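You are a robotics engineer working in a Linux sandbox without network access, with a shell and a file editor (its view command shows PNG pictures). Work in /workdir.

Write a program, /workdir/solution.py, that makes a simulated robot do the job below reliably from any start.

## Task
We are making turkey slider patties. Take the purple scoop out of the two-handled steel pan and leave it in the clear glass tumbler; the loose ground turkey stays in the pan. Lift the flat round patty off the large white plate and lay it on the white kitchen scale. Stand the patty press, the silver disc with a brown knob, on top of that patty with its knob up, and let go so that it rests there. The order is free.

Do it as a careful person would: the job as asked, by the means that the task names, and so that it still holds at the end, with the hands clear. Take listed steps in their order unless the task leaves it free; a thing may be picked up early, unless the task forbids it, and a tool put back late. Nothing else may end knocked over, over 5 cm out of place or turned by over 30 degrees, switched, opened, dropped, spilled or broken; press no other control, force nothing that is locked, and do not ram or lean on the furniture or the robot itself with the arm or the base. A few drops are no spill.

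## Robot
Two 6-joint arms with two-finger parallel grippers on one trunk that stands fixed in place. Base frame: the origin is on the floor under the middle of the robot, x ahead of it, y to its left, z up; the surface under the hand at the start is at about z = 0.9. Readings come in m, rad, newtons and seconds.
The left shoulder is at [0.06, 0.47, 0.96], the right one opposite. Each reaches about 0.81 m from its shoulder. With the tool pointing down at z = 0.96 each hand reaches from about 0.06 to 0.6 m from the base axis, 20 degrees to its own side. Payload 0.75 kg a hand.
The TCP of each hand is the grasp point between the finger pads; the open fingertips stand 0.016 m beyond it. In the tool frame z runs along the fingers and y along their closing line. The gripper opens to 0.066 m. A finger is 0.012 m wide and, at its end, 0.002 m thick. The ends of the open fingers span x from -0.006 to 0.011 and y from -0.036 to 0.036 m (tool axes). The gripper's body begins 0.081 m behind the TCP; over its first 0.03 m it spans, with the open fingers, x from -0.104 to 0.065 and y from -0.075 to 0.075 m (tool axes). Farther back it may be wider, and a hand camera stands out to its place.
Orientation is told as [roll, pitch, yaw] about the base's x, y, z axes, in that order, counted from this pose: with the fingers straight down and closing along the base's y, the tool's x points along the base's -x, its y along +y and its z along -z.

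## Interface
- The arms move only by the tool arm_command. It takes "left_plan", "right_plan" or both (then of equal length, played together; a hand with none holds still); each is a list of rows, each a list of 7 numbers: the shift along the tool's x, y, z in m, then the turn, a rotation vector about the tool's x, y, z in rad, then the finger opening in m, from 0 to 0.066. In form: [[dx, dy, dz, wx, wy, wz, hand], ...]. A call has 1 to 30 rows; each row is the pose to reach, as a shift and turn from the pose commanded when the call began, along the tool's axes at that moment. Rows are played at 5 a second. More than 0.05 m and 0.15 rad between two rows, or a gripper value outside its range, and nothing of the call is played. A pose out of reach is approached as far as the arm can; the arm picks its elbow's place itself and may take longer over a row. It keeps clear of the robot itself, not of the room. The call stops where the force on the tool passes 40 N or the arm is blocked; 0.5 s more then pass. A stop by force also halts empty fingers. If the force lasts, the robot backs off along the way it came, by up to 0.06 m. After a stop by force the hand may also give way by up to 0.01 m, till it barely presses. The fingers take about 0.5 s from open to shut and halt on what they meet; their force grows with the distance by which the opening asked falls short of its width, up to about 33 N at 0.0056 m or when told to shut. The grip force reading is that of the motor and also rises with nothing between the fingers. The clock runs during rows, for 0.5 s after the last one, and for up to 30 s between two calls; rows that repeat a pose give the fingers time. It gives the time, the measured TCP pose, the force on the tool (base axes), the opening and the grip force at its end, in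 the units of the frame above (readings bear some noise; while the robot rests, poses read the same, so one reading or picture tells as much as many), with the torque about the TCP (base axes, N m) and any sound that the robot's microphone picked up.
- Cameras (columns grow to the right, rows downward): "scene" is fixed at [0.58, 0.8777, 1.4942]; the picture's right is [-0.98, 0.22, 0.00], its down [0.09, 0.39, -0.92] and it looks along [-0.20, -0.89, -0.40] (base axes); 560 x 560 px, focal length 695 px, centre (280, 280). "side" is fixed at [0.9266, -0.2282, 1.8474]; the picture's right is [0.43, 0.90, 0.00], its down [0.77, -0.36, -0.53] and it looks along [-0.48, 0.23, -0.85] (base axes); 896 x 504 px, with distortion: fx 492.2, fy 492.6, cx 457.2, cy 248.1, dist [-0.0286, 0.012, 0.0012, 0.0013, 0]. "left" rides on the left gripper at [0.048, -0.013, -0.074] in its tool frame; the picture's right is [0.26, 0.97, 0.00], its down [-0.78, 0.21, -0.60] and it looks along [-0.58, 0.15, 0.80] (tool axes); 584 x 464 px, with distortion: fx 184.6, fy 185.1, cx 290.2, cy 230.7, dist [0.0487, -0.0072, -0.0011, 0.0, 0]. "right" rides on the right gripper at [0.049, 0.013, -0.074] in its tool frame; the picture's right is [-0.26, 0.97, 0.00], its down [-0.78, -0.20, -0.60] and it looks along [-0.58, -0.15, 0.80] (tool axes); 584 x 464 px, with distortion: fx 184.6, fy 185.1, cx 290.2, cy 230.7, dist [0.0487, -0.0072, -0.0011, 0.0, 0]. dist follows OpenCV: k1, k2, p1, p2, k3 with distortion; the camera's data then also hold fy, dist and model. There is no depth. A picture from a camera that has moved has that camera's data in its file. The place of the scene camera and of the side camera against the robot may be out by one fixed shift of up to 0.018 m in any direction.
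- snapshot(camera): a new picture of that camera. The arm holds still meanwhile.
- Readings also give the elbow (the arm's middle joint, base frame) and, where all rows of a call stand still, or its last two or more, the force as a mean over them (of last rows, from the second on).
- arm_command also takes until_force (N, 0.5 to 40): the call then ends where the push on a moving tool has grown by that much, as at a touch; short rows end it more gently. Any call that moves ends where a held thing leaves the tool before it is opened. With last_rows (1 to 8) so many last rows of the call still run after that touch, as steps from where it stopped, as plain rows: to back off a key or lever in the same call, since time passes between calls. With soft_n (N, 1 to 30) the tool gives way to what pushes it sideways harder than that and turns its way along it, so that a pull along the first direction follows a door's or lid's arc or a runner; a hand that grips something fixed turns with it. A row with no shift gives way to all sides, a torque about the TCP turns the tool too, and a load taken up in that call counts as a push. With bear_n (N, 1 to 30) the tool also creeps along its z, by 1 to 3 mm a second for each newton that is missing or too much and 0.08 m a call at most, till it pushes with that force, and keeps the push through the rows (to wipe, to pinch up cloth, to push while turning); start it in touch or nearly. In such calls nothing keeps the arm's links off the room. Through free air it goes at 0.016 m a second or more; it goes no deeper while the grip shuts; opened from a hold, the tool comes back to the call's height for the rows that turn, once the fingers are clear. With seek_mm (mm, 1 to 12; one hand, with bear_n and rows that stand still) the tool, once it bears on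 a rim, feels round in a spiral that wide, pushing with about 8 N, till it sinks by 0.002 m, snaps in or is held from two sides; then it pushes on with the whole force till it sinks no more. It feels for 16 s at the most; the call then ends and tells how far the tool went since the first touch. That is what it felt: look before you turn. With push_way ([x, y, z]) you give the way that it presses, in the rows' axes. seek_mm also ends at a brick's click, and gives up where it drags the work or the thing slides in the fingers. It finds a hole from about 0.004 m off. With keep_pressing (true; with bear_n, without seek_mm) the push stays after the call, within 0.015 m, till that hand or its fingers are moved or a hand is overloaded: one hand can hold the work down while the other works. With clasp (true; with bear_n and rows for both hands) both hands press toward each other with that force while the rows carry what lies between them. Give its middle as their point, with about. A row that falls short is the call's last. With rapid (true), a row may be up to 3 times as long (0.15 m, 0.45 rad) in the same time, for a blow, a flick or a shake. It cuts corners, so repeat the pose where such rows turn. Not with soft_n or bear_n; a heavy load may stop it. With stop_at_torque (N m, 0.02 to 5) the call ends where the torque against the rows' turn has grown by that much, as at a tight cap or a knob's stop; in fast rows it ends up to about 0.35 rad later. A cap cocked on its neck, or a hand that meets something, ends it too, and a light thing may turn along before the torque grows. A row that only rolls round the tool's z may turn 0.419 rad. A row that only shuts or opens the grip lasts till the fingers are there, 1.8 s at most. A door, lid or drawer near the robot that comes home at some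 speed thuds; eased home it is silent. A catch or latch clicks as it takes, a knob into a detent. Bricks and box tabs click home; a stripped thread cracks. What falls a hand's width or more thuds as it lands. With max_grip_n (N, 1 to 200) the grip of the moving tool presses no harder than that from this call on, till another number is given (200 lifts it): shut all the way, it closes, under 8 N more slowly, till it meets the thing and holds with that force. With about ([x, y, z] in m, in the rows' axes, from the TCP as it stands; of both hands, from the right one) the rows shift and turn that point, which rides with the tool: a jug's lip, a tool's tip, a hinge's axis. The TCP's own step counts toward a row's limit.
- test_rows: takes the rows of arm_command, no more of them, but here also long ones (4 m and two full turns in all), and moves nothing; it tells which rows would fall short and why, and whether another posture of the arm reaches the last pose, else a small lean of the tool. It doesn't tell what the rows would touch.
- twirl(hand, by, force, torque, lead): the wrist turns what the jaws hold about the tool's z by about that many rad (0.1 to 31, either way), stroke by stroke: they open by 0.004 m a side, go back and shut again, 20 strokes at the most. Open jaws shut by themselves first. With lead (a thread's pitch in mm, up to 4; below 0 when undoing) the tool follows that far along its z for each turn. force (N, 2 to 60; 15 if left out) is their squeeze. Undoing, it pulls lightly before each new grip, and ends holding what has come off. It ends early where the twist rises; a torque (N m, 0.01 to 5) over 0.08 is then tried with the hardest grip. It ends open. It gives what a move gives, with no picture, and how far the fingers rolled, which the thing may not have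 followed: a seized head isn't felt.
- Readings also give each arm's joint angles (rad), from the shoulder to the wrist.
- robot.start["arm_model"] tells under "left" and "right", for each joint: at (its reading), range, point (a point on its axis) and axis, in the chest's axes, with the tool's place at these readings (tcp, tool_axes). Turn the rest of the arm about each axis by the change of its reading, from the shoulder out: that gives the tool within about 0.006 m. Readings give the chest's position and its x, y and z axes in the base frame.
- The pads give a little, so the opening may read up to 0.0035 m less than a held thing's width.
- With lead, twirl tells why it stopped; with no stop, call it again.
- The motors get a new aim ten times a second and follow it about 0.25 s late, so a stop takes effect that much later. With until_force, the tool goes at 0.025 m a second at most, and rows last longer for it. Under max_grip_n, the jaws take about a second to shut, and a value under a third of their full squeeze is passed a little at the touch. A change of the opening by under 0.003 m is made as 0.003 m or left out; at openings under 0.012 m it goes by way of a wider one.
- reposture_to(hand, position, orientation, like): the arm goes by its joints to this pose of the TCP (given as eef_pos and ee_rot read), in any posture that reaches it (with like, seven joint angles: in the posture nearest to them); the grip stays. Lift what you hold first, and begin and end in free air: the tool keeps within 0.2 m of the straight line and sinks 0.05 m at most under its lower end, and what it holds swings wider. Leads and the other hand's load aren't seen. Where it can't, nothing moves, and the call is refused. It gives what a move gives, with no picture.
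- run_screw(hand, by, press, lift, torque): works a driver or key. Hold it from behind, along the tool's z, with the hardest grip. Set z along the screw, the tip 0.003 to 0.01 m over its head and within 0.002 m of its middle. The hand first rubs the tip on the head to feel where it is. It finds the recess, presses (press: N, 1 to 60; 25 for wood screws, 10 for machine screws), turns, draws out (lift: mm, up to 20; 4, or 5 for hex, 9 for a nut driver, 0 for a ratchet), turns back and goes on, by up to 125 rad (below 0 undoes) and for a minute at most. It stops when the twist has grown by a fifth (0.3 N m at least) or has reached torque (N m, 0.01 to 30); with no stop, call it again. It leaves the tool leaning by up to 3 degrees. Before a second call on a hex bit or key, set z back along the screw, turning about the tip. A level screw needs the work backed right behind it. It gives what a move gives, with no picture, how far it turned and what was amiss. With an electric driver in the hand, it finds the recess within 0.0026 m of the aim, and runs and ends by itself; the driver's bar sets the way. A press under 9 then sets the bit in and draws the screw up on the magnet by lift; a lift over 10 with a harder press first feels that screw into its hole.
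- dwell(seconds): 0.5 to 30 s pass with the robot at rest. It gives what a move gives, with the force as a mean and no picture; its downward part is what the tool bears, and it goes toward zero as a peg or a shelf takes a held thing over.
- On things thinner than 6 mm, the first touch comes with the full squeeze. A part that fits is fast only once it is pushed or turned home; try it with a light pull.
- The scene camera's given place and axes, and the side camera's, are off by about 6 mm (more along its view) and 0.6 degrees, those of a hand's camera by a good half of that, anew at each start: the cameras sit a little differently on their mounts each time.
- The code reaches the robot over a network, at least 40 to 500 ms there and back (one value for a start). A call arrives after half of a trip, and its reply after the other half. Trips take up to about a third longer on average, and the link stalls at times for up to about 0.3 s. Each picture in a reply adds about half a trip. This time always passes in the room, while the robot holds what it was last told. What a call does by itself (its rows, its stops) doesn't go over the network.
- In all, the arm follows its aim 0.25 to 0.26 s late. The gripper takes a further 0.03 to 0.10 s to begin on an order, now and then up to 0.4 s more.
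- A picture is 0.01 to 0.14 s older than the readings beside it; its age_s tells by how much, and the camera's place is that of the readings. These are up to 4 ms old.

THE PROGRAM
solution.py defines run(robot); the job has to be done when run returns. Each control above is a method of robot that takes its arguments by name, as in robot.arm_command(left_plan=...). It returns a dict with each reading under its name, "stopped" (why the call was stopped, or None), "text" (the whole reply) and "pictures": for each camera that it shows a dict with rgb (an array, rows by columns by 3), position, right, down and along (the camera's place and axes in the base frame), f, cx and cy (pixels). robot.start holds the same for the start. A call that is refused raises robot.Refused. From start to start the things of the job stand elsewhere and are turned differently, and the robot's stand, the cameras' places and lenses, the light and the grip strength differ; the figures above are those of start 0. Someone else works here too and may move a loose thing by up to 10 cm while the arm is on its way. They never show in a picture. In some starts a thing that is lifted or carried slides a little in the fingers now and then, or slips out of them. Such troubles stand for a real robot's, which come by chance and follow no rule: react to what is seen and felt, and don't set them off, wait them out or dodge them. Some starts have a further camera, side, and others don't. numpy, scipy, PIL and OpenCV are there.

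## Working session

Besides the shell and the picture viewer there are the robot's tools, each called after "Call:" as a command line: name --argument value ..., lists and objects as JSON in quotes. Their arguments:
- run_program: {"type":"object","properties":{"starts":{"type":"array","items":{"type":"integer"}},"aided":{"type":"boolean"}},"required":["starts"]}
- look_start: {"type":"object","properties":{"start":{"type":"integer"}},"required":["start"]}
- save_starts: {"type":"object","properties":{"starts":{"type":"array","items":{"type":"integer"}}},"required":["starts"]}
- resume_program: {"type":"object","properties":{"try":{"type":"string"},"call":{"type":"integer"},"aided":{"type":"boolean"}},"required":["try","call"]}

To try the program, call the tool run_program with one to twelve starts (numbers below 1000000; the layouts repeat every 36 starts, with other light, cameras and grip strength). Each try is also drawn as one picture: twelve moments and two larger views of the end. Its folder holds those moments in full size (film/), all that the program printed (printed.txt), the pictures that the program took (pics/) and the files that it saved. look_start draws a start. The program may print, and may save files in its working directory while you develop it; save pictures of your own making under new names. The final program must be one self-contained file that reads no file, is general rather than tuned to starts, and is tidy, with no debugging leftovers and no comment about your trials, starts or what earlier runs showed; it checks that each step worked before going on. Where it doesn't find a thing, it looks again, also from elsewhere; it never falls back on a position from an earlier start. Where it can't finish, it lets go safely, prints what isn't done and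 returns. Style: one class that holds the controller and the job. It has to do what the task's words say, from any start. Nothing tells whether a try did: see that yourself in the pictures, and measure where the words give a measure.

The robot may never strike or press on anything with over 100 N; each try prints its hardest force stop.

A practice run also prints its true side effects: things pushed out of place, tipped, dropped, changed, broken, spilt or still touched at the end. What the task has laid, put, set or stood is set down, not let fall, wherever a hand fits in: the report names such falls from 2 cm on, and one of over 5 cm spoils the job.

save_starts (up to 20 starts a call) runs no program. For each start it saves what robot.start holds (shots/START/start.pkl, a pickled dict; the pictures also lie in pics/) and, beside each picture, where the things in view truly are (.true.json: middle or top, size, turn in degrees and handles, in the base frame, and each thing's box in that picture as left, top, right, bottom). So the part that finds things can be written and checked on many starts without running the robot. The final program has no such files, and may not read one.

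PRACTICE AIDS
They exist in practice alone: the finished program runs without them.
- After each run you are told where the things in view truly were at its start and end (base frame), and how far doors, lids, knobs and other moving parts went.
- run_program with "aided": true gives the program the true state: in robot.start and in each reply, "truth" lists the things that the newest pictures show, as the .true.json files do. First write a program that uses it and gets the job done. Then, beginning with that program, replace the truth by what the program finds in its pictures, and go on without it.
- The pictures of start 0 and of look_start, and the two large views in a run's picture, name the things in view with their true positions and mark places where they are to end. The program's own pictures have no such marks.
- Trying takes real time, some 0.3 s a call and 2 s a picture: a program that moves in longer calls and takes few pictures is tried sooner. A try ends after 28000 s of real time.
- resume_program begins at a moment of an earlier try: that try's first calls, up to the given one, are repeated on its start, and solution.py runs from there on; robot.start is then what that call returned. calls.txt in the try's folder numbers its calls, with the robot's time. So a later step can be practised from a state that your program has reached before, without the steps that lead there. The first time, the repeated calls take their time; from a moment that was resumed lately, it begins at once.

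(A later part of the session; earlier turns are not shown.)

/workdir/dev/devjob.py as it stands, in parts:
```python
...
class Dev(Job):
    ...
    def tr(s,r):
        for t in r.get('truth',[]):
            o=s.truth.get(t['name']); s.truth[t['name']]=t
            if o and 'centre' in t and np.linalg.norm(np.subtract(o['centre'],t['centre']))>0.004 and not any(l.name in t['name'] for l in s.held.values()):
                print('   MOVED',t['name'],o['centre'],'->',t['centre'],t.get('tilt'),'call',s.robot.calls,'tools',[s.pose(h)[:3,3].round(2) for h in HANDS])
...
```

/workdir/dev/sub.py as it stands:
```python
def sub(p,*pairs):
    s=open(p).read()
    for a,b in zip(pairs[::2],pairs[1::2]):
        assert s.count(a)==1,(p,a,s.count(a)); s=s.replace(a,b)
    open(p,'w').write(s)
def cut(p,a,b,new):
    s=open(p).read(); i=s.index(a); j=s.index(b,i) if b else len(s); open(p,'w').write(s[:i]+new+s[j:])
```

Call:
run_program --starts '[1,5,6,27]' --aided true

```text
start 1: the program ran to its end; ended at 344 s after 169 calls; force stops 0; side effects: none; picture: runs/026_start1/film.png
truly, at the start (base frame, m): purple portion scoop middle [0.654, -0.073, 0.984], turned 45.0 degrees; tumbler middle [0.478, 0.178, 0.946], turned 65.0 degrees; turkey patty middle [0.45, -0.33, 0.915]; kitchen scale pan top [0.37, -0.062, 0.918], turned 0.0 degrees; patty press middle [0.303, 0.155, 0.937], turned -158.0 degrees; kitchen scale tare button middle [0.425, -0.166, 0.919], slid to -0.0 (shut 0.0, open 0.002); kitchen scale middle [0.37, -0.08, 0.909], turned 0.0 degrees; white patty plate middle [0.45, -0.33, 0.912], turned -90.0 degrees
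truly, at the end (base frame, m): purple portion scoop middle [0.47, 0.154, 0.976], turned 74.0 degrees; tumbler middle [0.478, 0.178, 0.946], turned 65.0 degrees; turkey patty middle [0.37, -0.062, 0.926]; kitchen scale pan top [0.37, -0.062, 0.918], turned 0.0 degrees; patty press middle [0.366, -0.061, 0.972], turned -165.0 degrees; white patty plate middle [0.45, -0.33, 0.912], turned -90.0 degrees
truly, parts that move: kitchen scale tare button slides from 0 (shut) to 2 (open) mm: -0 at the start, -0 to -0 on the way, -0 at the end

start 5: the program ran to its end; ended at 1460 s after 576 calls; force stops 0; side effects: none; picture: runs/026_start5/film.png
truly, at the start (base frame, m): purple portion scoop middle [0.654, -0.023, 0.984], turned 45.0 degrees; tumbler middle [0.495, 0.22, 0.946], turned -24.0 degrees; turkey patty middle [0.45, -0.28, 0.915]; kitchen scale pan top [0.37, -0.012, 0.918], turned 0.0 degrees; patty press middle [0.332, 0.236, 0.937], turned 160.0 degrees; kitchen scale middle [0.37, -0.03, 0.909], turned 0.0 degrees; kitchen scale tare button middle [0.425, -0.116, 0.919], slid to -0.0 (shut 0.0, open 0.002); white patty plate middle [0.45, -0.28, 0.912], turned -90.0 degrees
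truly, at the end (base frame, m): purple portion scoop middle [0.618, -0.076, 0.928], turned 169.0 degrees; tumbler middle [0.495, 0.22, 0.946], turned -24.0 degrees; turkey patty middle [0.367, -0.018, 0.925]; kitchen scale pan top [0.37, -0.012, 0.918], turned 0.0 degrees; patty press middle [0.363, -0.019, 0.971], turned 143.0 degrees; white patty plate middle [0.45, -0.28, 0.912], turned -90.0 degrees
truly, parts that move: kitchen scale tare button slides from 0 (shut) to 2 (open) mm: -0 at the start, -0 to -0 on the way, -0 at the end

start 6: the program ran to its end; ended at 535 s after 229 calls; force stops 0; side effects: none; picture: runs/026_start6/film.png
truly, at the start (base frame, m): purple portion scoop middle [0.654, -0.023, 0.984], turned 45.0 degrees; tumbler middle [0.502, 0.279, 0.946], turned -112.0 degrees; turkey patty middle [0.45, -0.28, 0.915]; kitchen scale pan top [0.37, -0.012, 0.918], turned 0.0 degrees; patty press middle [0.299, 0.247, 0.937], turned -69.0 degrees; white patty plate middle [0.45, -0.28, 0.912], turned -90.0 degrees; kitchen scale tare button middle [0.425, -0.116, 0.919], slid to -0.0 (shut 0.0, open 0.002)
truly, at the end (base frame, m): purple portion scoop middle [0.5, 0.304, 0.976], turned -89.0 degrees; tumbler middle [0.502, 0.279, 0.946], turned -112.0 degrees; turkey patty middle [0.365, -0.019, 0.925]; kitchen scale pan top [0.37, -0.011, 0.918], turned 0.0 degrees; patty press middle [0.37, -0.025, 0.971], turned -85.0 degrees; slider bun middle [0.68, 0.575, 0.922]; side plate middle [0.68, 0.615, 0.91], turned -90.0 degrees; oil bottle cap middle [0.919, 0.448, 1.121], turned -104.0 degrees; slider bun middle [0.68, 0.655, 0.922]; white patty plate middle [0.45, -0.28, 0.912], turned -90.0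 degrees
truly, parts that move: kitchen scale tare button slides from 0 (shut) to 2 (open) mm: -0 at the start, -0 to -0 on the way, -0 at the end

start 27: the program ran to its end; ended at 979 s after 419 calls; force stops 2, the hardest at 40 N; side effects: none; picture: runs/026_start27/film.png
truly, at the start (base frame, m): purple portion scoop middle [0.704, -0.173, 0.984], turned 45.0 degrees; tumbler middle [0.435, 0.008, 0.946], turned -52.0 degrees; turkey patty middle [0.5, -0.43, 0.915]; kitchen scale pan top [0.42, -0.162, 0.918], turned 0.0 degrees; patty press middle [0.404, 0.149, 0.937], turned -28.0 degrees; kitchen scale middle [0.42, -0.18, 0.909], turned 0.0 degrees; kitchen scale tare button middle [0.475, -0.266, 0.919], slid to -0.0 (shut 0.0, open 0.002); white patty plate middle [0.5, -0.43, 0.912], turned -90.0 degrees
truly, at the end (base frame, m): purple portion scoop middle [0.418, -0.01, 0.976], turned 46.0 degrees; tumbler middle [0.435, 0.008, 0.946], turned -52.0 degrees; turkey patty middle [0.422, -0.16, 0.927]; kitchen scale pan top [0.42, -0.162, 0.918], turned 0.0 degrees; patty press middle [0.41, 0.154, 0.938], turned -5.0 degrees; white patty plate middle [0.5, -0.43, 0.912], turned -90.0 degrees
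truly, parts that move: kitchen scale tare button slides from 0 (shut) to 2 (open) mm: -0 at the start, -0 to -0 on the way, -0 at the end
```

```bash
cd /workdir; cat > dev/lg.sh <<'E'
#!/bin/bash
# compact log
grep -v '^    look' /workdir/runs/$1/log.txt | sed -e 's/ gf .* q \[/ q[/' -e 's/  */ /g' | cut -c1-${2:-170}
E
chmod +x dev/lg.sh; dev/lg.sh 026_start5 | head -150
```

```text
MARK mark_01_begin.pkl 0 t 0.0
STEP begin
 MOVED ground turkey scrap [0.665, 0.106, 0.935] -> [0.694, 0.113, 0.923] None call 24 tools [array([0.38, 0.15, 1.15]), array([ 0.27, -0.55, 1.2 ])]
 MOVED ground turkey lump [0.669, 0.06, 0.934] -> [0.711, 0.091, 0.927] None call 24 tools [array([0.38, 0.15, 1.15]), array([ 0.27, -0.55, 1.2 ])]
 MOVED ground turkey lump [0.711, 0.091, 0.927] -> [0.714, 0.031, 0.941] None call 24 tools [array([0.38, 0.15, 1.15]), array([ 0.27, -0.55, 1.2 ])]
 MOVED ground turkey lump [0.714, 0.031, 0.941] -> [0.736, 0.056, 0.94] None call 24 tools [array([0.38, 0.15, 1.15]), array([ 0.27, -0.55, 1.2 ])]
 MOVED ground turkey lump [0.736, 0.056, 0.94] -> [0.755, 0.088, 0.934] None call 24 tools [array([0.38, 0.15, 1.15]), array([ 0.27, -0.55, 1.2 ])]
 MOVED ground turkey scrap [0.694, 0.113, 0.923] -> [0.665, 0.106, 0.935] None call 25 tools [array([0.38, 0.15, 1.15]), array([ 0.27, -0.55, 1.2 ])]
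 MOVED ground turkey lump [0.755, 0.088, 0.934] -> [0.669, 0.06, 0.934] None call 25 tools [array([0.38, 0.15, 1.15]), array([ 0.27, -0.55, 1.2 ])]
 MOVED ground turkey scrap [0.665, 0.106, 0.935] -> [0.694, 0.113, 0.923] None call 25 tools [array([0.38, 0.15, 1.15]), array([ 0.27, -0.55, 1.2 ])]
 MOVED ground turkey lump [0.669, 0.06, 0.934] -> [0.711, 0.091, 0.927] None call 25 tools [array([0.38, 0.15, 1.15]), array([ 0.27, -0.55, 1.2 ])]
 MOVED ground turkey lump [0.711, 0.091, 0.927] -> [0.714, 0.031, 0.941] None call 25 tools [array([0.38, 0.15, 1.15]), array([ 0.27, -0.55, 1.2 ])]
 MOVED ground turkey lump [0.714, 0.031, 0.941] -> [0.736, 0.056, 0.94] None call 25 tools [array([0.38, 0.15, 1.15]), array([ 0.27, -0.55, 1.2 ])]
 MOVED ground turkey lump [0.736, 0.056, 0.94] -> [0.755, 0.088, 0.934] None call 25 tools [array([0.38, 0.15, 1.15]), array([ 0.27, -0.55, 1.2 ])]
 MOVED ground turkey scrap [0.694, 0.113, 0.923] -> [0.665, 0.106, 0.935] None call 26 tools [array([0.3 , 0.08, 1.13]), array([ 0.27, -0.55, 1.2 ])]
 MOVED ground turkey lump [0.755, 0.088, 0.934] -> [0.669, 0.06, 0.934] None call 26 tools [array([0.3 , 0.08, 1.13]), array([ 0.27, -0.55, 1.2 ])]
 MOVED ground turkey scrap [0.665, 0.106, 0.935] -> [0.694, 0.113, 0.923] None call 28 tools [array([0.46, 0.22, 1.13]), array([ 0.27, -0.55, 1.2 ])]
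 MOVED ground turkey lump [0.669, 0.06, 0.934] -> [0.711, 0.091, 0.927] None call 28 tools [array([0.46, 0.22, 1.13]), array([ 0.27, -0.55, 1.2 ])]
 MOVED ground turkey lump [0.711, 0.091, 0.927] -> [0.714, 0.031, 0.941] None call 28 tools [array([0.46, 0.22, 1.13]), array([ 0.27, -0.55, 1.2 ])]
 MOVED ground turkey lump [0.714, 0.031, 0.941] -> [0.736, 0.056, 0.94] None call 28 tools [array([0.46, 0.22, 1.13]), array([ 0.27, -0.55, 1.2 ])]
 MOVED ground turkey lump [0.736, 0.056, 0.94] -> [0.755, 0.088, 0.934] None call 28 tools [array([0.46, 0.22, 1.13]), array([ 0.27, -0.55, 1.2 ])]
 MOVED ground turkey scrap [0.694, 0.113, 0.923] -> [0.665, 0.106, 0.935] None call 29 tools [array([0.46, 0.22, 1.13]), array([ 0.27, -0.55, 1.2 ])]
 MOVED ground turkey scrap [0.665, 0.106, 0.935] -> [0.694, 0.113, 0.923] None call 29 tools [array([0.46, 0.22, 1.13]), array([ 0.27, -0.55, 1.2 ])]
 MOVED ground turkey lump [0.755, 0.088, 0.934] -> [0.669, 0.06, 0.934] None call 29 tools [array([0.46, 0.22, 1.13]), array([ 0.27, -0.55, 1.2 ])]
 MOVED ground turkey lump [0.669, 0.06, 0.934] -> [0.711, 0.091, 0.927] None call 29 tools [array([0.46, 0.22, 1.13]), array([ 0.27, -0.55, 1.2 ])]
 MOVED ground turkey lump [0.711, 0.091, 0.927] -> [0.714, 0.031, 0.941] None call 29 tools [array([0.46, 0.22, 1.13]), array([ 0.27, -0.55, 1.2 ])]
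 MOVED ground turkey lump [0.714, 0.031, 0.941] -> [0.736, 0.056, 0.94] None call 29 tools [array([0.46, 0.22, 1.13]), array([ 0.27, -0.55, 1.2 ])]
 MOVED ground turkey lump [0.736, 0.056, 0.94] -> [0.755, 0.088, 0.934] None call 29 tools [array([0.46, 0.22, 1.13]), array([ 0.27, -0.55, 1.2 ])]
 MOVED ground turkey scrap [0.694, 0.113, 0.923] -> [0.665, 0.106, 0.935] None call 30 tools [array([0.37, 0.12, 1.16]), array([ 0.27, -0.55, 1.2 ])]
 MOVED ground turkey lump [0.755, 0.088, 0.934] -> [0.669, 0.06, 0.934] None call 30 tools [array([0.37, 0.12, 1.16]), array([ 0.27, -0.55, 1.2 ])]
 MOVED ground turkey scrap [0.665, 0.106, 0.935] -> [0.694, 0.113, 0.923] None call 30 tools [array([0.37, 0.12, 1.16]), array([ 0.27, -0.55, 1.2 ])]
 MOVED ground turkey lump [0.669, 0.06, 0.934] -> [0.711, 0.091, 0.927] None call 30 tools [array([0.37, 0.12, 1.16]), array([ 0.27, -0.55, 1.2 ])]
 MOVED ground turkey lump [0.711, 0.091, 0.927] -> [0.714, 0.031, 0.941] None call 30 tools [array([0.37, 0.12, 1.16]), array([ 0.27, -0.55, 1.2 ])]
 MOVED ground turkey lump [0.714, 0.031, 0.941] -> [0.736, 0.056, 0.94] None call 30 tools [array([0.37, 0.12, 1.16]), array([ 0.27, -0.55, 1.2 ])]
 MOVED ground turkey scrap [0.694, 0.113, 0.923] -> [0.665, 0.106, 0.935] None call 31 tools [array([0.37, 0.12, 1.16]), array([ 0.27, -0.55, 1.2 ])]
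 MOVED ground turkey lump [0.736, 0.056, 0.94] -> [0.669, 0.06, 0.934] None call 31 tools [array([0.37, 0.12, 1.16]), array([ 0.27, -0.55, 1.2 ])]
 MOVED ground turkey scrap [0.665, 0.106, 0.935] -> [0.694, 0.113, 0.923] None call 31 tools [array([0.37, 0.12, 1.16]), array([ 0.27, -0.55, 1.2 ])]
 MOVED ground turkey lump [0.669, 0.06, 0.934] -> [0.711, 0.091, 0.927] None call 31 tools [array([0.37, 0.12, 1.16]), array([ 0.27, -0.55, 1.2 ])]
 MOVED ground turkey lump [0.711, 0.091, 0.927] -> [0.714, 0.031, 0.941] None call 31 tools [array([0.37, 0.12, 1.16]), array([ 0.27, -0.55, 1.2 ])]
 MOVED ground turkey lump [0.714, 0.031, 0.941] -> [0.736, 0.056, 0.94] None call 31 tools [array([0.37, 0.12, 1.16]), array([ 0.27, -0.55, 1.2 ])]
 MOVED ground turkey scrap [0.694, 0.113, 0.923] -> [0.665, 0.106, 0.935] None call 32 tools [array([0.31, 0.22, 1.1 ]), array([ 0.27, -0.55, 1.2 ])]
 MOVED ground turkey lump [0.736, 0.056, 0.94] -> [0.669, 0.06, 0.934] None call 32 tools [array([0.31, 0.22, 1.1 ]), array([ 0.27, -0.55, 1.2 ])]
 MOVED ground turkey scrap [0.665, 0.106, 0.935] -> [0.694, 0.113, 0.923] None call 32 tools [array([0.31, 0.22, 1.1 ]), array([ 0.27, -0.55, 1.2 ])]
 MOVED ground turkey scrap [0.694, 0.113, 0.923] -> [0.665, 0.106, 0.935] None call 33 tools [array([0.31, 0.22, 1.1 ]), array([ 0.27, -0.55, 1.2 ])]
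 MOVED ground turkey scrap [0.665, 0.106, 0.935] -> [0.694, 0.113, 0.923] None call 33 tools [array([0.31, 0.22, 1.1 ]), array([ 0.27, -0.55, 1.2 ])]
 MOVED ground turkey scrap [0.694, 0.113, 0.923] -> [0.665, 0.106, 0.935] None call 34 tools [array([0.37, 0.17, 1.15]), array([ 0.27, -0.55, 1.2 ])]
 MOVED ground turkey scrap [0.665, 0.106, 0.935] -> [0.694, 0.113, 0.923] None call 34 tools [array([0.37, 0.17, 1.15]), array([ 0.27, -0.55, 1.2 ])]
 MOVED ground turkey lump [0.669, 0.06, 0.934] -> [0.711, 0.091, 0.927] None call 34 tools [array([0.37, 0.17, 1.15]), array([ 0.27, -0.55, 1.2 ])]
 MOVED ground turkey lump [0.711, 0.091, 0.927] -> [0.714, 0.031, 0.941] None call 34 tools [array([0.37, 0.17, 1.15]), array([ 0.27, -0.55, 1.2 ])]
 MOVED ground turkey lump [0.714, 0.031, 0.941] -> [0.736, 0.056, 0.94] None call 34 tools [array([0.37, 0.17, 1.15]), array([ 0.27, -0.55, 1.2 ])]
 MOVED ground turkey scrap [0.694, 0.113, 0.923] -> [0.665, 0.106, 0.935] None call 35 tools [array([0.37, 0.17, 1.15]), array([ 0.27, -0.55, 1.2 ])]
 MOVED ground turkey lump [0.736, 0.056, 0.94] -> [0.669, 0.06, 0.934] None call 35 tools [array([0.37, 0.17, 1.15]), array([ 0.27, -0.55, 1.2 ])]
 MOVED ground turkey scrap [0.665, 0.106, 0.935] -> [0.694, 0.113, 0.923] None call 35 tools [array([0.37, 0.17, 1.15]), array([ 0.27, -0.55, 1.2 ])]
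 MOVED ground turkey lump [0.669, 0.06, 0.934] -> [0.711, 0.091, 0.927] None call 35 tools [array([0.37, 0.17, 1.15]), array([ 0.27, -0.55, 1.2 ])]
 MOVED ground turkey lump [0.711, 0.091, 0.927] -> [0.714, 0.031, 0.941] None call 35 tools [array([0.37, 0.17, 1.15]), array([ 0.27, -0.55, 1.2 ])]
 MOVED ground turkey lump [0.714, 0.031, 0.941] -> [0.736, 0.056, 0.94] None call 35 tools [array([0.37, 0.17, 1.15]), array([ 0.27, -0.55, 1.2 ])]
 MOVED ground turkey scrap [0.694, 0.113, 0.923] -> [0.665, 0.106, 0.935] None call 36 tools [array([0.33, 0.17, 1.13]), array([ 0.27, -0.55, 1.2 ])]
 MOVED ground turkey lump [0.736, 0.056, 0.94] -> [0.669, 0.06, 0.934] None call 36 tools [array([0.33, 0.17, 1.13]), array([ 0.27, -0.55, 1.2 ])]
 MOVED ground turkey scrap [0.665, 0.106, 0.935] -> [0.694, 0.113, 0.923] None call 36 tools [array([0.33, 0.17, 1.13]), array([ 0.27, -0.55, 1.2 ])]
 MOVED ground turkey lump [0.669, 0.06, 0.934] -> [0.711, 0.091, 0.927] None call 36 tools [array([0.33, 0.17, 1.13]), array([ 0.27, -0.55, 1.2 ])]
 MOVED ground turkey scrap [0.694, 0.113, 0.923] -> [0.665, 0.106, 0.935] None call 37 tools [array([0.31, 0.18, 1.13]), array([ 0.27, -0.55, 1.2 ])]
 MOVED ground turkey lump [0.711, 0.091, 0.927] -> [0.669, 0.06, 0.934] None call 37 tools [array([0.31, 0.18, 1.13]), array([ 0.27, -0.55, 1.2 ])]
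 MOVED ground turkey scrap [0.665, 0.106, 0.935] -> [0.694, 0.113, 0.923] None call 37 tools [array([0.31, 0.18, 1.13]), array([ 0.27, -0.55, 1.2 ])]
 MOVED ground turkey scrap [0.694, 0.113, 0.923] -> [0.665, 0.106, 0.935] None call 38 tools [array([0.31, 0.18, 1.13]), array([ 0.27, -0.55, 1.2 ])]
 MOVED ground turkey scrap [0.665, 0.106, 0.935] -> [0.694, 0.113, 0.923] None call 38 tools [array([0.31, 0.18, 1.13]), array([ 0.27, -0.55, 1.2 ])]
 spot pan n=16 half 0.6 -> [0.7568 0.0484 0.8988] z[0. 0. 1.] (0.4s)
 spot scoop n=16 half 0.6 -> [ 0.6587 -0.0245 0.9851] z[ 0.39 0.45 -0.8 ] miss [-0.1 1.1 2.3] (2.1s)
 spot tumbler n=16 half 0.6 -> [0.5008 0.2204 0.9448] z[0. 0. 1.] miss [0.1 2.4 0. ] (1.1s)
 spot press n=16 half 0.6 -> [0.3378 0.2374 0.9363] z[0. 0. 1.] miss [0. 2.9 0.5] (4.6s)
 spot patty n=16 half 0.6 -> [ 0.4525 -0.2834 0.9138] z[0. 0. 1.] miss [-1.5 -1.5 0. ] (0.0s)
 -> True
MARK mark_02_lay_patty.pkl 42 t 96.7
STEP lay_patty
 MOVED ground turkey lump [0.669, 0.06, 0.934] -> [0.741, 0.002, 0.942] None call 44 tools [array([0.27, 0.55, 1.2 ]), array([ 0.46, -0.29, 1.05])]
 MOVED ground turkey lump [0.741, 0.002, 0.942] -> [0.669, 0.06, 0.934] None call 44 tools [array([0.27, 0.55, 1.2 ]), array([ 0.46, -0.29, 1.05])]
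 MOVED ground turkey lump [0.669, 0.06, 0.934] -> [0.714, 0.031, 0.941] None call 44 tools [array([0.27, 0.55, 1.2 ]), array([ 0.46, -0.29, 1.05])]
 MOVED ground turkey lump [0.714, 0.031, 0.941] -> [0.741, 0.002, 0.942] None call 45 tools [array([0.27, 0.55, 1.2 ]), array([ 0.46, -0.29, 1.05])]
 MOVED ground turkey lump [0.741, 0.002, 0.942] -> [0.669, 0.06, 0.934] None call 45 tools [array([0.27, 0.55, 1.2 ]), array([ 0.46, -0.29, 1.05])]
 MOVED ground turkey lump [0.669, 0.06, 0.934] -> [0.714, 0.031, 0.941] None call 45 tools [array([0.27, 0.55, 1.2 ]), array([ 0.46, -0.29, 1.05])]
 spot patty n=1 half 0.12 -> [ 0.4536 -0.2821 0.9139] z[0. 0. 1.] miss [-0.4 -0.3 0. ] (0.0s)
 MOVED ground turkey lump [0.714, 0.031, 0.941] -> [0.669, 0.06, 0.934] None call 46 tools [array([0.27, 0.55, 1.2 ]), array([ 0.45, -0.28, 1. ])]
 MOVED ground turkey lump [0.669, 0.06, 0.934] -> [0.741, 0.002, 0.942] None call 46 tools [array([0.27, 0.55, 1.2 ]), array([ 0.45, -0.28, 1. ])]
 MOVED ground turkey lump [0.741, 0.002, 0.942] -> [0.714, 0.031, 0.941] None call 46 tools [array([0.27, 0.55, 1.2 ]), array([ 0.45, -0.28, 1. ])]
 MOVED ground turkey lump [0.714, 0.031, 0.941] -> [0.762, 0.025, 0.941] None call 46 tools [array([0.27, 0.55, 1.2 ]), array([ 0.45, -0.28, 1. ])]
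 MOVED ground turkey scrap [0.694, 0.113, 0.923] -> [0.665, 0.106, 0.935] None call 46 tools [array([0.27, 0.55, 1.2 ]), array([ 0.45, -0.28, 1. ])]
 MOVED ground turkey lump [0.762, 0.025, 0.941] -> [0.736, 0.056, 0.94] None call 46 tools [array([0.27, 0.55, 1.2 ]), array([ 0.45, -0.28, 1. ])]
 travel r t=112.4 [ 0.4546 -0.2814 0.997 ] err [ 0. 0.2 -0.9] [0. 0.1 0.2] gap 0.0661 q[0.44 0.27 1.41 0.02 1.47 0.02]
 MOVED ground turkey lump [0.736, 0.056, 0.94] -> [0.669, 0.06, 0.934] None call 47 tools [array([0.27, 0.55, 1.2 ]), array([ 0.45, -0.28, 1. ])]
 MOVED ground turkey lump [0.669, 0.06, 0.934] -> [0.741, 0.002, 0.942] None call 47 tools [array([0.27, 0.55, 1.2 ]), array([ 0.45, -0.28, 1. ])]
 MOVED ground turkey lump [0.741, 0.002, 0.942] -> [0.714, 0.031, 0.941] None call 47 tools [array([0.27, 0.55, 1.2 ]), array([ 0.45, -0.28, 1. ])]
 MOVED ground turkey lump [0.714, 0.031, 0.941] -> [0.762, 0.025, 0.941] None call 47 tools [array([0.27, 0.55, 1.2 ]), array([ 0.45, -0.28, 1. ])]
 MOVED ground turkey lump [0.762, 0.025, 0.941] -> [0.736, 0.056, 0.94] None call 47 tools [array([0.27, 0.55, 1.2 ]), array([ 0.45, -0.28, 1. ])]
 MOVED ground turkey lump [0.736, 0.056, 0.94] -> [0.669, 0.06, 0.934] None call 48 tools [array([0.27, 0.55, 1.2 ]), array([ 0.45, -0.28, 1. ])]
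 MOVED ground turkey lump [0.669, 0.06, 0.934] -> [0.741, 0.002, 0.942] None call 48 tools [array([0.27, 0.55, 1.2 ]), array([ 0.45, -0.28, 1. ])]
 MOVED ground turkey lump [0.741, 0.002, 0.942] -> [0.714, 0.031, 0.941] None call 48 tools [array([0.27, 0.55, 1.2 ]), array([ 0.45, -0.28, 1. ])]
 MOVED ground turkey lump [0.714, 0.031, 0.941] -> [0.762, 0.025, 0.941] None call 48 tools [array([0.27, 0.55, 1.2 ]), array([ 0.45, -0.28, 1. ])]
 MOVED ground turkey lump [0.762, 0.025, 0.941] -> [0.736, 0.056, 0.94] None call 48 tools [array([0.27, 0.55, 1.2 ]), array([ 0.45, -0.28, 1. ])]
 travel r t=114.5 [ 0.4543 -0.2795 0.9971] err [-0.4 0.2 -0.7] [-0.1 0.2 0. ] gap 0.0661 q[0.45 0.28 1.4 0.02 1.47 0.32]
 MOVED ground turkey lump [0.736, 0.056, 0.94] -> [0.669, 0.06, 0.934] None call 49 tools [array([0.27, 0.55, 1.2 ]), array([ 0.45, -0.28, 1. ])]
 MOVED ground turkey lump [0.669, 0.06, 0.934] -> [0.741, 0.002, 0.942] None call 49 tools [array([0.27, 0.55, 1.2 ]), array([ 0.45, -0.28, 1. ])]
 MOVED ground turkey lump [0.741, 0.002, 0.942] -> [0.714, 0.031, 0.941] None call 49 tools [array([0.27, 0.55, 1.2 ]), array([ 0.45, -0.28, 1. ])]
 MOVED ground turkey lump [0.714, 0.031, 0.941] -> [0.762, 0.025, 0.941] None call 49 tools [array([0.27, 0.55, 1.2 ]), array([ 0.45, -0.28, 1. ])]
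 MOVED ground turkey lump [0.762, 0.025, 0.941] -> [0.736, 0.056, 0.94] None call 49 tools [array([0.27, 0.55, 1.2 ]), array([ 0.45, -0.28, 1. ])]
 MOVED ground turkey lump [0.736, 0.056, 0.94] -> [0.669, 0.06, 0.934] None call 50 tools [array([0.27, 0.55, 1.2 ]), array([ 0.45, -0.28, 0.97])]
 MOVED ground turkey lump [0.669, 0.06, 0.934] -> [0.741, 0.002, 0.942] None call 50 tools [array([0.27, 0.55, 1.2 ]), array([ 0.45, -0.28, 0.97])]
 MOVED ground turkey lump [0.741, 0.002, 0.942] -> [0.714, 0.031, 0.941] None call 50 tools [array([0.27, 0.55, 1.2 ]), array([ 0.45, -0.28, 0.97])]
 MOVED ground turkey lump [0.714, 0.031, 0.941] -> [0.762, 0.025, 0.941] None call 50 tools [array([0.27, 0.55, 1.2 ]), array([ 0.45, -0.28, 0.97])]
 MOVED ground turkey lump [0.762, 0.025, 0.941] -> [0.736, 0.056, 0.94] None call 50 tools [array([0.27, 0.55, 1.2 ]), array([ 0.45, -0.28, 0.97])]
 glide r t=116.8 [ 0.4539 -0.2793 0.9668] err [-0.7 -0.1 0.1] [ 0.1 -0.1 0.1] gap 0.0661 q[0.45 0.29 1.49 0.02 1.37 0.32]
 MOVED ground turkey lump [0.736, 0.056, 0.94] -> [0.669, 0.06, 0.934] None call 51 tools [array([0.27, 0.55, 1.2 ]), array([ 0.45, -0.28, 0.95])]
 MOVED ground turkey lump [0.669, 0.06, 0.934] -> [0.741, 0.002, 0.942] None call 51 tools [array([0.27, 0.55, 1.2 ]), array([ 0.45, -0.28, 0.95])]
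 MOVED ground turkey lump [0.741, 0.002, 0.942] -> [0.714, 0.031, 0.941] None call 51 tools [array([0.27, 0.55, 1.2 ]), array([ 0.45, -0.28, 0.95])]
 MOVED ground turkey lump [0.714, 0.031, 0.941] -> [0.762, 0.025, 0.941] None call 51 tools [array([0.27, 0.55, 1.2 ]), array([ 0.45, -0.28, 0.95])]
 MOVED ground turkey lump [0.762, 0.025, 0.941] -> [0.736, 0.056, 0.94] None call 51 tools [array([0.27, 0.55, 1.2 ]), array([ 0.45, -0.28, 0.95])]
 MOVED ground turkey lump [0.736, 0.056, 0.94] -> [0.711, 0.091, 0.927] None call 51 tools [array([0.27, 0.55, 1.2 ]), array([ 0.45, -0.28, 0.95])]
 glide r t=118.7 [ 0.4545 -0.2789 0.9463] err [-0.1 0.2 -0.4] [0. 0. 0.1] gap 0.0661 q[0.45 0.31 1.53 0.02 1.31 0.32]
 MOVED ground turkey lump [0.711, 0.091, 0.927] -> [0.669, 0.06, 0.934] None call 52 tools [array([0.27, 0.55, 1.2 ]), array([ 0.45, -0.28, 0.92])]
 MOVED ground turkey lump [0.669, 0.06, 0.934] -> [0.741, 0.002, 0.942] None call 52 tools [array([0.27, 0.55, 1.2 ]), array([ 0.45, -0.28, 0.92])]
 MOVED ground turkey lump [0.741, 0.002, 0.942] -> [0.714, 0.031, 0.941] None call 52 tools [array([0.27, 0.55, 1.2 ]), array([ 0.45, -0.28, 0.92])]
 MOVED ground turkey lump [0.714, 0.031, 0.941] -> [0.762, 0.025, 0.941] None call 52 tools [array([0.27, 0.55, 1.2 ]), array([ 0.45, -0.28, 0.92])]
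 MOVED ground turkey lump [0.762, 0.025, 0.941] -> [0.736, 0.056, 0.94] None call 52 tools [array([0.27, 0.55, 1.2 ]), array([ 0.45, -0.28, 0.92])]
 MOVED ground turkey lump [0.736, 0.056, 0.94] -> [0.711, 0.091, 0.927] None call 52 tools [array([0.27, 0.55, 1.2 ]), array([ 0.45, -0.28, 0.92])]
 glide r t=120.9 [ 0.4546 -0.2791 0.9249] err [-0. -0. 2.1] [ 0. -0.2 0.2] gap 0.0661 q[0.45 0.33 1.57 0.02 1.25 0.32]
 MOVED ground turkey lump [0.711, 0.091, 0.927] -> [0.669, 0.06, 0.934] None call 53 tools [array([0.27, 0.55, 1.2 ]), array([ 0.46, -0.28, 0.92])]
 MOVED ground turkey lump [0.669, 0.06, 0.934] -> [0.741, 0.002, 0.942] None call 53 tools [array([0.27, 0.55, 1.2 ]), array([ 0.46, -0.28, 0.92])]
 MOVED ground turkey lump [0.741, 0.002, 0.942] -> [0.714, 0.031, 0.941] None call 53 tools [array([0.27, 0.55, 1.2 ]), array([ 0.46, -0.28, 0.92])]
 MOVED ground turkey lump [0.714, 0.031, 0.941] -> [0.762, 0.025, 0.941] None call 53 tools [array([0.27, 0.55, 1.2 ]), array([ 0.46, -0.28, 0.92])]
 MOVED ground turkey lump [0.762, 0.025, 0.941] -> [0.736, 0.056, 0.94] None call 53 tools [array([0.27, 0.55, 1.2 ]), array([ 0.46, -0.28, 0.92])]
 grip r t=123.5 [ 0.4553 -0.281 0.9237] gap 0.0426 q[0.45 0.33 1.57 0.02 1.24 0.32]
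 MOVED ground turkey lump [0.736, 0.056, 0.94] -> [0.669, 0.06, 0.934] None call 54 tools [array([0.27, 0.55, 1.2 ]), array([ 0.45, -0.28, 0.93])]
 MOVED ground turkey lump [0.669, 0.06, 0.934] -> [0.741, 0.002, 0.942] None call 54 tools [array([0.27, 0.55, 1.2 ]), array([ 0.45, -0.28, 0.93])]
 MOVED ground turkey lump [0.741, 0.002, 0.942] -> [0.714, 0.031, 0.941] None call 54 tools [array([0.27, 0.55, 1.2 ]), array([ 0.45, -0.28, 0.93])]
 MOVED ground turkey lump [0.714, 0.031, 0.941] -> [0.762, 0.025, 0.941] None call 54 tools [array([0.27, 0.55, 1.2 ]), array([ 0.45, -0.28, 0.93])]
 MOVED ground turkey lump [0.762, 0.025, 0.941] -> [0.736, 0.056, 0.94] None call 54 tools [array([0.27, 0.55, 1.2 ]), array([ 0.45, -0.28, 0.93])]
 MOVED ground turkey lump [0.736, 0.056, 0.94] -> [0.711, 0.091, 0.927] None call 54 tools [array([0.27, 0.55, 1.2 ]), array([ 0.45, -0.28, 0.93])]
 glide r t=125.3 [ 0.4549 -0.2799 0.929 ] err [ 0.2 -0.8 -5.8] [-0.5 0.4 0. ] gap 0.0423 q[0.45 0.33 1.55 0.02 1.27 0.32]
 MOVED ground turkey lump [0.711, 0.091, 0.927] -> [0.669, 0.06, 0.934] None call 55 tools [array([0.27, 0.55, 1.2 ]), array([ 0.45, -0.28, 0.95])]
 MOVED ground turkey lump [0.669, 0.06, 0.934] -> [0.741, 0.002, 0.942] None call 55 tools [array([0.27, 0.55, 1.2 ]), array([ 0.45, -0.28, 0.95])]
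 MOVED ground turkey lump [0.741, 0.002, 0.942] -> [0.714, 0.031, 0.941] None call 55 tools [array([0.27, 0.55, 1.2 ]), array([ 0.45, -0.28, 0.95])]
 MOVED ground turkey lump [0.714, 0.031, 0.941] -> [0.762, 0.025, 0.941] None call 55 tools [array([0.27, 0.55, 1.2 ]), array([ 0.45, -0.28, 0.95])]
 MOVED ground turkey lump [0.762, 0.025, 0.941] -> [0.736, 0.056, 0.94] None call 55 tools [array([0.27, 0.55, 1.2 ]), array([ 0.45, -0.28, 0.95])]
 glide r t=127.8 [ 0.4546 -0.2797 0.9521] err [ -0.1 -0.6 -10.7] [-0.7 1. 0.3] gap 0.042 q[0.45 0.32 1.5 0.02 1.36 0.32]
 MOVED ground turkey lump [0.736, 0.056, 0.94] -> [0.669, 0.06, 0.934] None call 56 tools [array([0.27, 0.55, 1.2 ]), array([ 0.45, -0.28, 0.95])]
 MOVED ground turkey lump [0.669, 0.06, 0.934] -> [0.741, 0.002, 0.942] None call 56 tools [array([0.27, 0.55, 1.2 ]), array([ 0.45, -0.28, 0.95])]
 MOVED ground turkey lump [0.741, 0.002, 0.942] -> [0.714, 0.031, 0.941] None call 56 tools [array([0.27, 0.55, 1.2 ]), array([ 0.45, -0.28, 0.95])]
 MOVED ground turkey lump [0.714, 0.031, 0.941] -> [0.762, 0.025, 0.941] None call 56 tools [array([0.27, 0.55, 1.2 ]), array([ 0.45, -0.28, 0.95])]
 MOVED ground turkey lump [0.762, 0.025, 0.941] -> [0.736, 0.056, 0.94] None call 56 tools [array([0.27, 0.55, 1.2 ]), array([ 0.45, -0.28, 0.95])]
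 holds right patty True 0.042 [ 0.454 -0.2814 0.951 ] z[0.02 0.01 1. ] miss [-0.7 -2. 11.3]
 MOVED ground turkey lump [0.736, 0.056, 0.94] -> [0.669, 0.06, 0.934] None call 57 tools [array([0.27, 0.55, 1.2 ]), array([ 0.37, -0.02, 0.96])]
 MOVED ground turkey lump [0.669, 0.06, 0.934] -> [0.714, 0.031, 0.941] None call 57 tools [array([0.27, 0.55, 1.2 ]), array([ 0.37, -0.02, 0.96])]
```

View /workdir/runs/026_start5/film.png

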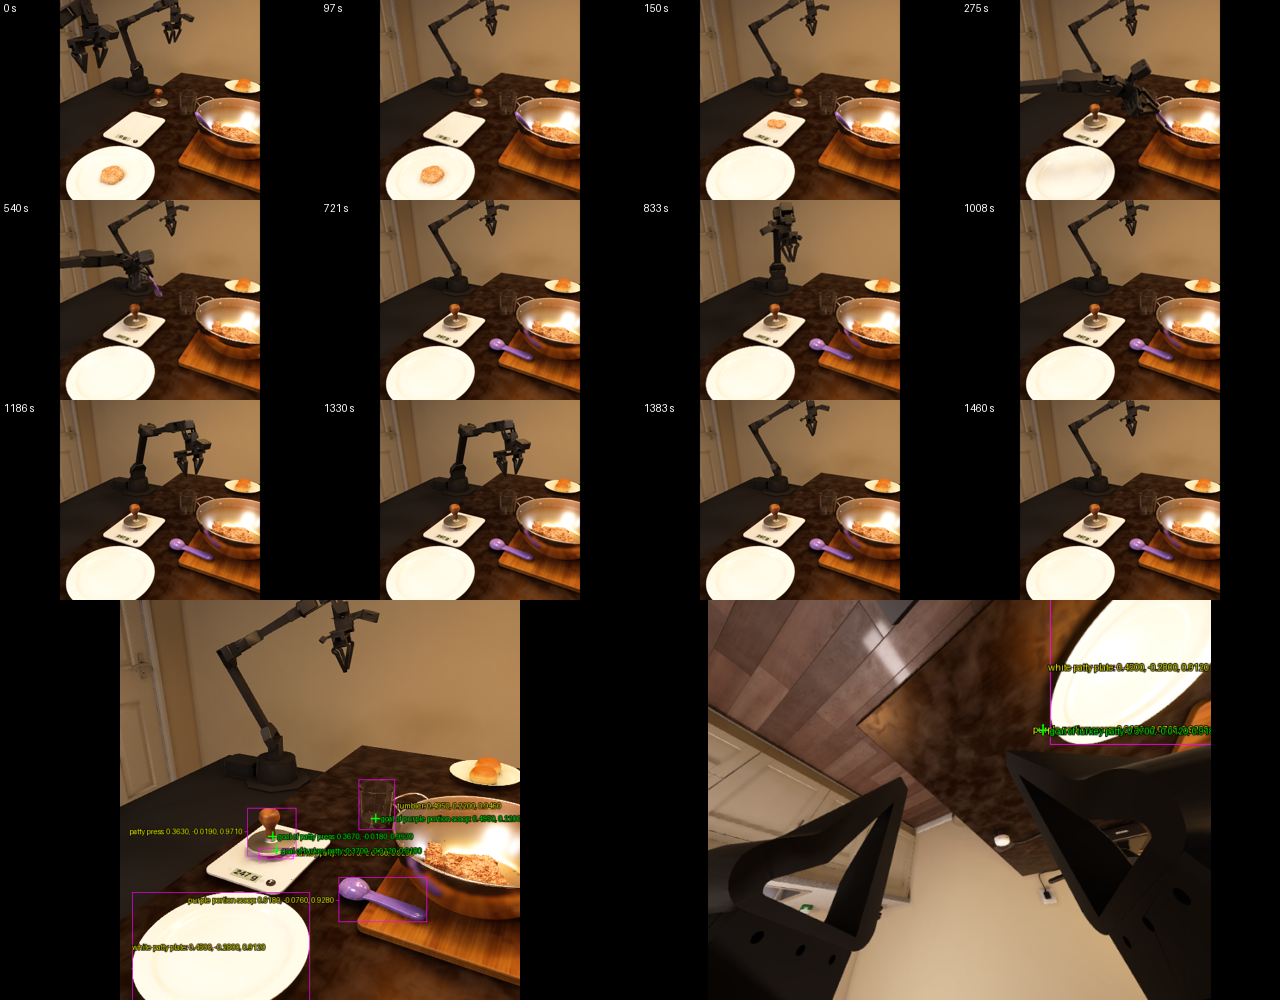

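```bash
cd /workdir; python - <<'E'
import sys; sys.path.insert(0,'dev')
from sub import *
sub('dev/devjob.py',"if o and 'centre' in t and","if o and 'centre' in t and 'ground' not in t['name'] and 'bun' not in t['name'] and")
E
cat > dev/lg.sh <<'E'
#!/bin/bash
grep -v -e '^    look' -e 'MOVED ground' -e 'MOVED slider' /workdir/runs/$1/log.txt | sed -e 's/ gf .* q \[/ q[/' -e 's/  */ /g' | cut -c1-${2:-170}
E
dev/lg.sh 026_start5 | sed -n '22,125p'
```

```text
 holds right patty True 0.042 [ 0.3696 -0.0232 0.9595] z[0. 0. 1.] miss [-2. -2.3 15. ]
 glide r t=133.8 [ 0.3699 -0.0205 0.9585] err [0.4 0.5 3. ] [0.1 0.1 0. ] gap 0.042 q[0.96 0.73 0.77 0.02 1.64 0.82]
 glide r t=136.0 [ 0.3692 -0.0193 0.9377] err [-0.3 1.7 2.2] [ 0.3 -0.1 0.1] gap 0.0426 q[0.97 0.73 0.85 0.02 1.56 0.82]
 grip r t=138.4 [ 0.3695 -0.0194 0.938 ] gap 0.0661 q[0.97 0.73 0.85 0.02 1.56 0.82]
 glide r t=140.7 [ 0.3699 -0.0195 0.9875] err [ 0.7 0. -0.5] [ 0.1 0. -0.1] gap 0.0661 q[0.97 0.75 0.64 0.02 1.75 0.82]
 -> False
MARK mark_03_lay_patty.pkl 62 t 140.7
STEP lay_patty
 spot patty n=1 half 0.12 -> [ 0.371 -0.0201 0.9255] z[0. 0. 1.] miss [-1.6 -1.2 1. ] (0.0s)
 -> True
MARK mark_04_stand_press.pkl 65 t 144.4
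STEP stand_press
 spot press n=3 half 0.12 -> [0.3378 0.2354 0.9379] z[0. 0. 1.] miss [-0.4 0.5 2.5] (0.3s)
 spot patty n=1 half 0.12 -> [ 0.3708 -0.0204 0.9255] z[0. 0. 1.] miss [-1.8 -1.3 1. ] (0.0s)
 travel l t=182.1 [0.3262 0.2438 1.0203] err [ 0.4 -1.8 1.7] [ 0.2 -0.1 -0.1] gap 0.0661 q[ 0.73 -0.21 1.96 -0.06 1.11 0.01]
 glide l t=184.8 [0.3352 0.2377 0.9803] err [-0.6 1.1 -0. ] [-0.1 -0.3 -0.1] gap 0.0661 q[ 0.73 -0.14 2.03 -0.06 0.97 0.01]
 glide l t=186.8 [0.34 0.2341 0.9609] err [-0.3 1. -0.3] [0. 0. 0.] gap 0.0661 q[ 0.72 -0.1 2.05 -0.06 0.91 0.01]
 grip l t=188.6 [0.3401 0.2341 0.9606] gap 0.0381 q[ 0.72 -0.1 2.05 -0.05 0.91 0. ]
 holds left press True 0.0381 [0.3388 0.2344 0.9376] z[0. 0. 1.] miss [ 0.6 -1.6 1.1]
 glide l t=191.0 [0.3405 0.2331 0.985 ] err [ 0.2 -0. -6.2] [0.6 0.9 0.2] gap 0.0381 q[ 0.72 -0.11 1.98 -0.06 1.02 0.01]
 travel l t=194.9 [ 0.3723 -0.0207 1.0138] err [ 0.4 0.4 -6.2] [ 0.9 0.6 -0. ] gap 0.0381 q[ 1.03 0.65 0.77 -0.06 1.46 0.01]
 holds left press True 0.0381 [ 0.3707 -0.0203 0.9906] z[ 0.01 -0.02 1. ] miss [ 1.8 -1.7 1.8]
 glide l t=197.8 [ 0.3721 -0.0223 0.9955] err [ -0. -0.7 -11.8] [ 1. 0.6 -0.2] gap 0.0381 q[ 1.03 0.65 0.84 -0.06 1.4 0. ]
 glide l t=199.2 [ 0.3722 -0.0228 0.9937] err [ 0. -1.2 -1.6] [ 0.2 0.1 -0.3] gap 0.0381 q[ 1.03 0.63 0.87 -0.06 1.36 0. ]
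 grip l t=200.7 [ 0.3715 -0.022 0.9893] gap 0.0661 q[ 1.03 0.63 0.89 -0.06 1.35 0.01]
 glide l t=202.9 [ 0.3631 -0.009 1.0356] err [ 0.8 -1.4 -11.1] [ 0.6 0.4 -0.2] gap 0.0661 q[ 1.03 0.59 0.8 -0.06 1.49 0. ]
 -> False
MARK mark_05_stand_press.pkl 90 t 202.9
STEP stand_press
 spot press n=3 half 0.12 -> [ 0.37 -0.0189 0.9708] z[0. 0. 1.] miss [1.4 1.5 0.5] (0.4s)
 -> True
MARK mark_06_move_scoop.pkl 97 t 221.3
STEP move_scoop
 spot tumbler n=5 half 0.12 -> [0.5008 0.2204 0.9455] z[0. 0. 1.] miss [-0.3 2.1 0. ] (0.1s)
 spot scoop n=5 half 0.12 -> [ 0.6591 -0.0201 0.9881] z[ 0.42 0.49 -0.76] miss [-0.5 4.9 4.4] (1.0s)
 grip r t=263.9 [ 0.5749 -0.1181 1.1659] gap 0.056 q[ 0.59 0.54 0.62 0.05 1.2 -0.01]
 travel r t=266.6 [ 0.5995 -0.0871 1.0731] err [ 2.5 -0.3 -2.8] [-0.1 -0.1 -0.1] gap 0.056 q[ 0.58 0.47 1.19 0.34 0.45 -0.1 ]
 glide r t=269.1 [ 0.6232 -0.0654 1.0506] err [-1. -1.6 -4.5] [-0.5 0.2 -0.1] gap 0.056 q[ 0.59 0.61 1.02 0.29 0.48 -0.05]
 glide r t=271.1 [ 0.6369 -0.052 1.0435] err [-0.2 -0.4 -2.2] [-0.3 0. 0.1] gap 0.056 q[ 0.59 0.7 0.89 0.28 0.52 -0.03]
 grip r t=272.6 [ 0.6377 -0.0513 1.0441] gap 0.0255 q[ 0.59 0.7 0.88 0.27 0.52 -0.03]
 holds right scoop True 0.0255 [ 0.6611 -0.0192 0.988 ] z[ 0.42 0.49 -0.76] miss [1.5 4.8 3.3]
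 glide r t=275.4 [ 0.6256 -0.0677 1.0758] err [ 0.6 -1.3 -6.7] [-0.5 0.8 -0.2] gap 0.0255 q[ 0.58 0.61 0.93 0.26 0.58 -0.01]
 holds right scoop True 0.0255 [ 0.6393 -0.045 1.1009] z[ 0.48 0.53 -0.7 ] miss [0.8 3.9 4.3]
 travel r t=307.8 [ 0.3904 -0.0744 1.0932] err [-0.7 -1. -0.7] [-0.6 0. 0.1] gap 0.0255 q[ 0.88 0.02 1.66 0. 0.62 -2.13]
 MOVED parsley leaf [0.702, -0.022, 0.92] -> [0.711, -0.019, 0.92] 0 call 130 tools [array([0.44, 0.02, 1.16]), array([ 0.39, -0.07, 1.09])]
 holds right scoop True 0.0255 [ 0.4464 -0.0474 1.0613] z[ 0.77 0.44 -0.47] miss [-6. -1.1 -7.2]
 in hand moved [ 5.1 11.7] bowl by 11.5 [ 0.451 -0.047 1.0679] z[ 0.79 0.45 -0.42] miss [-1.3 -0.8 -0.6]
 travel r t=357.0 [0.3859 0.0907 1.0941] err [0.7 0.4 2.1] [0.4 0.1 0. ] gap 0.0255 q[1.04 0.48 1. 0.05 0.77 1. ]
 grip l t=358.6 [0.2655 0.5485 1.2066] gap 0.056 q[-0.36 -0.47 1.53 -0.04 1.89 -0.06]
 travel l t=363.1 [0.3789 0.1649 1.0998] err [-2.6 0. 0.3] [ 0.2 -0. -0.6] gap 0.056 q[ 0.45 -0.01 1.71 0.85 1.19 1.73]
 holds right scoop True 0.0255 [0.3752 0.1343 1.0391] z[-0. 0.65 -0.76] miss [-0.4 -0.6 -0.3]
move_scoop: the scoop is no longer where it was
 -> None
STEP recover
 holds right scoop True 0.0255 [0.3751 0.1343 1.039 ] z[-0. 0.65 -0.76] miss [-0.5 -0.6 -0.3]
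 -> None
MARK mark_07_move_scoop.pkl 139 t 363.1
STEP move_scoop
 spot tumbler n=5 half 0.12 -> [0.5008 0.2204 0.9454] z[0. 0. 1.] miss [0.1 1.7 0. ] (0.1s)
 travel r t=405.0 [0.3858 0.09 1.0936] err [ 0.6 -0.4 1.7] [ 0.2 -0.2 -0. ] gap 0.0252 q[1.04 0.48 1.01 0.04 0.77 1. ]
 holds right scoop True 0.0255 [0.374 0.1315 1.0412] z[ 0. 0.65 -0.76] miss [-0.7 -1.3 -0.2]
 in hand moved [10.5 4.9] bowl by 5.7 [0.3734 0.1375 1.0466] z[ 0.01 0.62 -0.78] miss [-1.3 4.7 5.2]
 travel r t=449.5 [0.3888 0.0828 1.0841] err [ 1.8 -0.7 -1.2] [-0.4 0.2 -0. ] gap 0.0252 q[1.01 0.44 1.12 0.15 0.66 0.84]
 grip l t=450.9 [0.2639 0.5484 1.2043] gap 0.056 q[-0.35 -0.48 1.54 -0.05 1.89 -0.06]
 travel l t=455.9 [0.3842 0.1534 1.1086] err [1.5 0.3 1.7] [-0.2 0.3 0.1] gap 0.056 q[0.55 0.06 1.49 0.56 1.3 2.02]
 holds right scoop True 0.0252 [0.3757 0.1313 1.0364] z[-0. 0.64 -0.77] miss [-2. 4.5 5.1]
 MOVED parsley leaf [0.711, -0.019, 0.92] -> [0.721, -0.026, 0.92] 0 call 161 tools [array([0.38, 0.15, 1.11]), array([0.39, 0.08, 1.09])]
move_scoop: the scoop is no longer where it was
 -> None
STEP recover
 holds right scoop True 0.0252 [0.3756 0.1314 1.0363] z[-0. 0.64 -0.77] miss [-2. 4.5 5.1]
 -> None
MARK mark_08_move_scoop.pkl 161 t 455.9
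STEP move_scoop
 spot tumbler n=5 half 0.12 -> [0.5008 0.2214 0.9453] z[0. 0. 1.] miss [0.1 2.7 0. ] (0.1s)
 travel r t=497.4 [0.3885 0.0836 1.0828] err [ 1.4 0.1 -2.5] [ 0.1 0.3 -0.2] gap 0.0252 q[1.01 0.44 1.13 0.16 0.65 0.84]
 holds right scoop True 0.0252 [0.3752 0.1335 1.0307] z[-0. 0.64 -0.77] miss [-1.6 4.7 6.4]
 in hand moved [0.8 6.4] bowl by 1.0 [0.376 0.1345 1.0312] z[-0. 0.64 -0.76] miss [-0.8 5.7 6.9]
 travel r t=538.6 [0.3862 0.0824 1.0864] err [-0.8 -1.2 0.7] [ 0.2 -0.1 -0.2] gap 0.0252 q[1. 0.42 1.17 0.24 0.6 0.66]
 grip l t=540.0 [0.2677 0.5464 1.2004] gap 0.056 q[-0.35 -0.47 1.55 -0.03 1.88 -0.06]
 travel l t=544.8 [0.3795 0.1488 1.1106] err [-0.8 1.2 -2.7] [ 0.3 -0.1 -0.4] gap 0.056 q[ 0.58 0.06 1.47 0.53 1.3 -1.1 ]
 holds right scoop True 0.0252 [0.3735 0.1312 1.0393] z[ 0. 0.65 -0.76] miss [-2.2 5.4 6. ]
move_scoop: the scoop is no longer where it was
 -> None
STEP recover
 holds right scoop True 0.0252 [0.3736 0.1311 1.0393] z[ 0. 0.65 -0.76] miss [-2.3 5.4 6. ]
 -> None
STEP recover
 holds right scoop True 0.0252 [0.3736 0.1311 1.0393] z[ 0. 0.65 -0.76] miss [-2.3 5.4 6. ]
 travel r t=548.4 [ 0.6356 -0.0526 1.0716] err [-1.3 -0.6 -1.9] [-0.2 0.1 0.4] gap 0.0255 q[ 0.59 0.7 0.8 0.25 0.62 -0. ]
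 glide r t=551.0 [ 0.6359 -0.0514 1.0429] err [-0.9 0.7 -0.6] [-0.1 -0.1 0.2] gap 0.0246 q[ 0.59 0.7 0.9 0.28 0.52 -0.04]
 MOVED purple portion scoop [0.603, -0.054, 0.984] -> [0.606, -0.061, 0.976] 109 call 186 tools [array([0.38, 0.15, 1.11]), array([ 0.64, -0.05, 1.04])]
 grip r t=553.5 [ 0.6356 -0.051 1.0429] gap 0.0655 q[ 0.59 0.7 0.9 0.28 0.51 -0.04]
 MOVED purple portion scoop [0.606, -0.061, 0.976] -> [0.618, -0.076, 0.928] 177 call 187 tools [array([0.38, 0.15, 1.11]), array([ 0.6 , -0.09, 1.07])]
 glide r t=555.9 [ 0.5969 -0.0858 1.0715] err [ 0. 0.3 -0.9] [-0.1 -0.2 -0. ] gap 0.0655 q[ 0.58 0.46 1.2 0.35 0.45 -0.11]
 -> None
MARK mark_09_lay_patty.pkl 188 t 557.1
STEP lay_patty
 -> True
MARK mark_10_stand_press.pkl 188 t 557.1
STEP stand_press
 spot press n=3 half 0.12 -> [ 0.369 -0.0189 0.971 ] z[0. 0. 1.] miss [0.6 1.2 0.5] (0.4s)
 -> True
MARK mark_11_move_scoop.pkl 195 t 574.1
```

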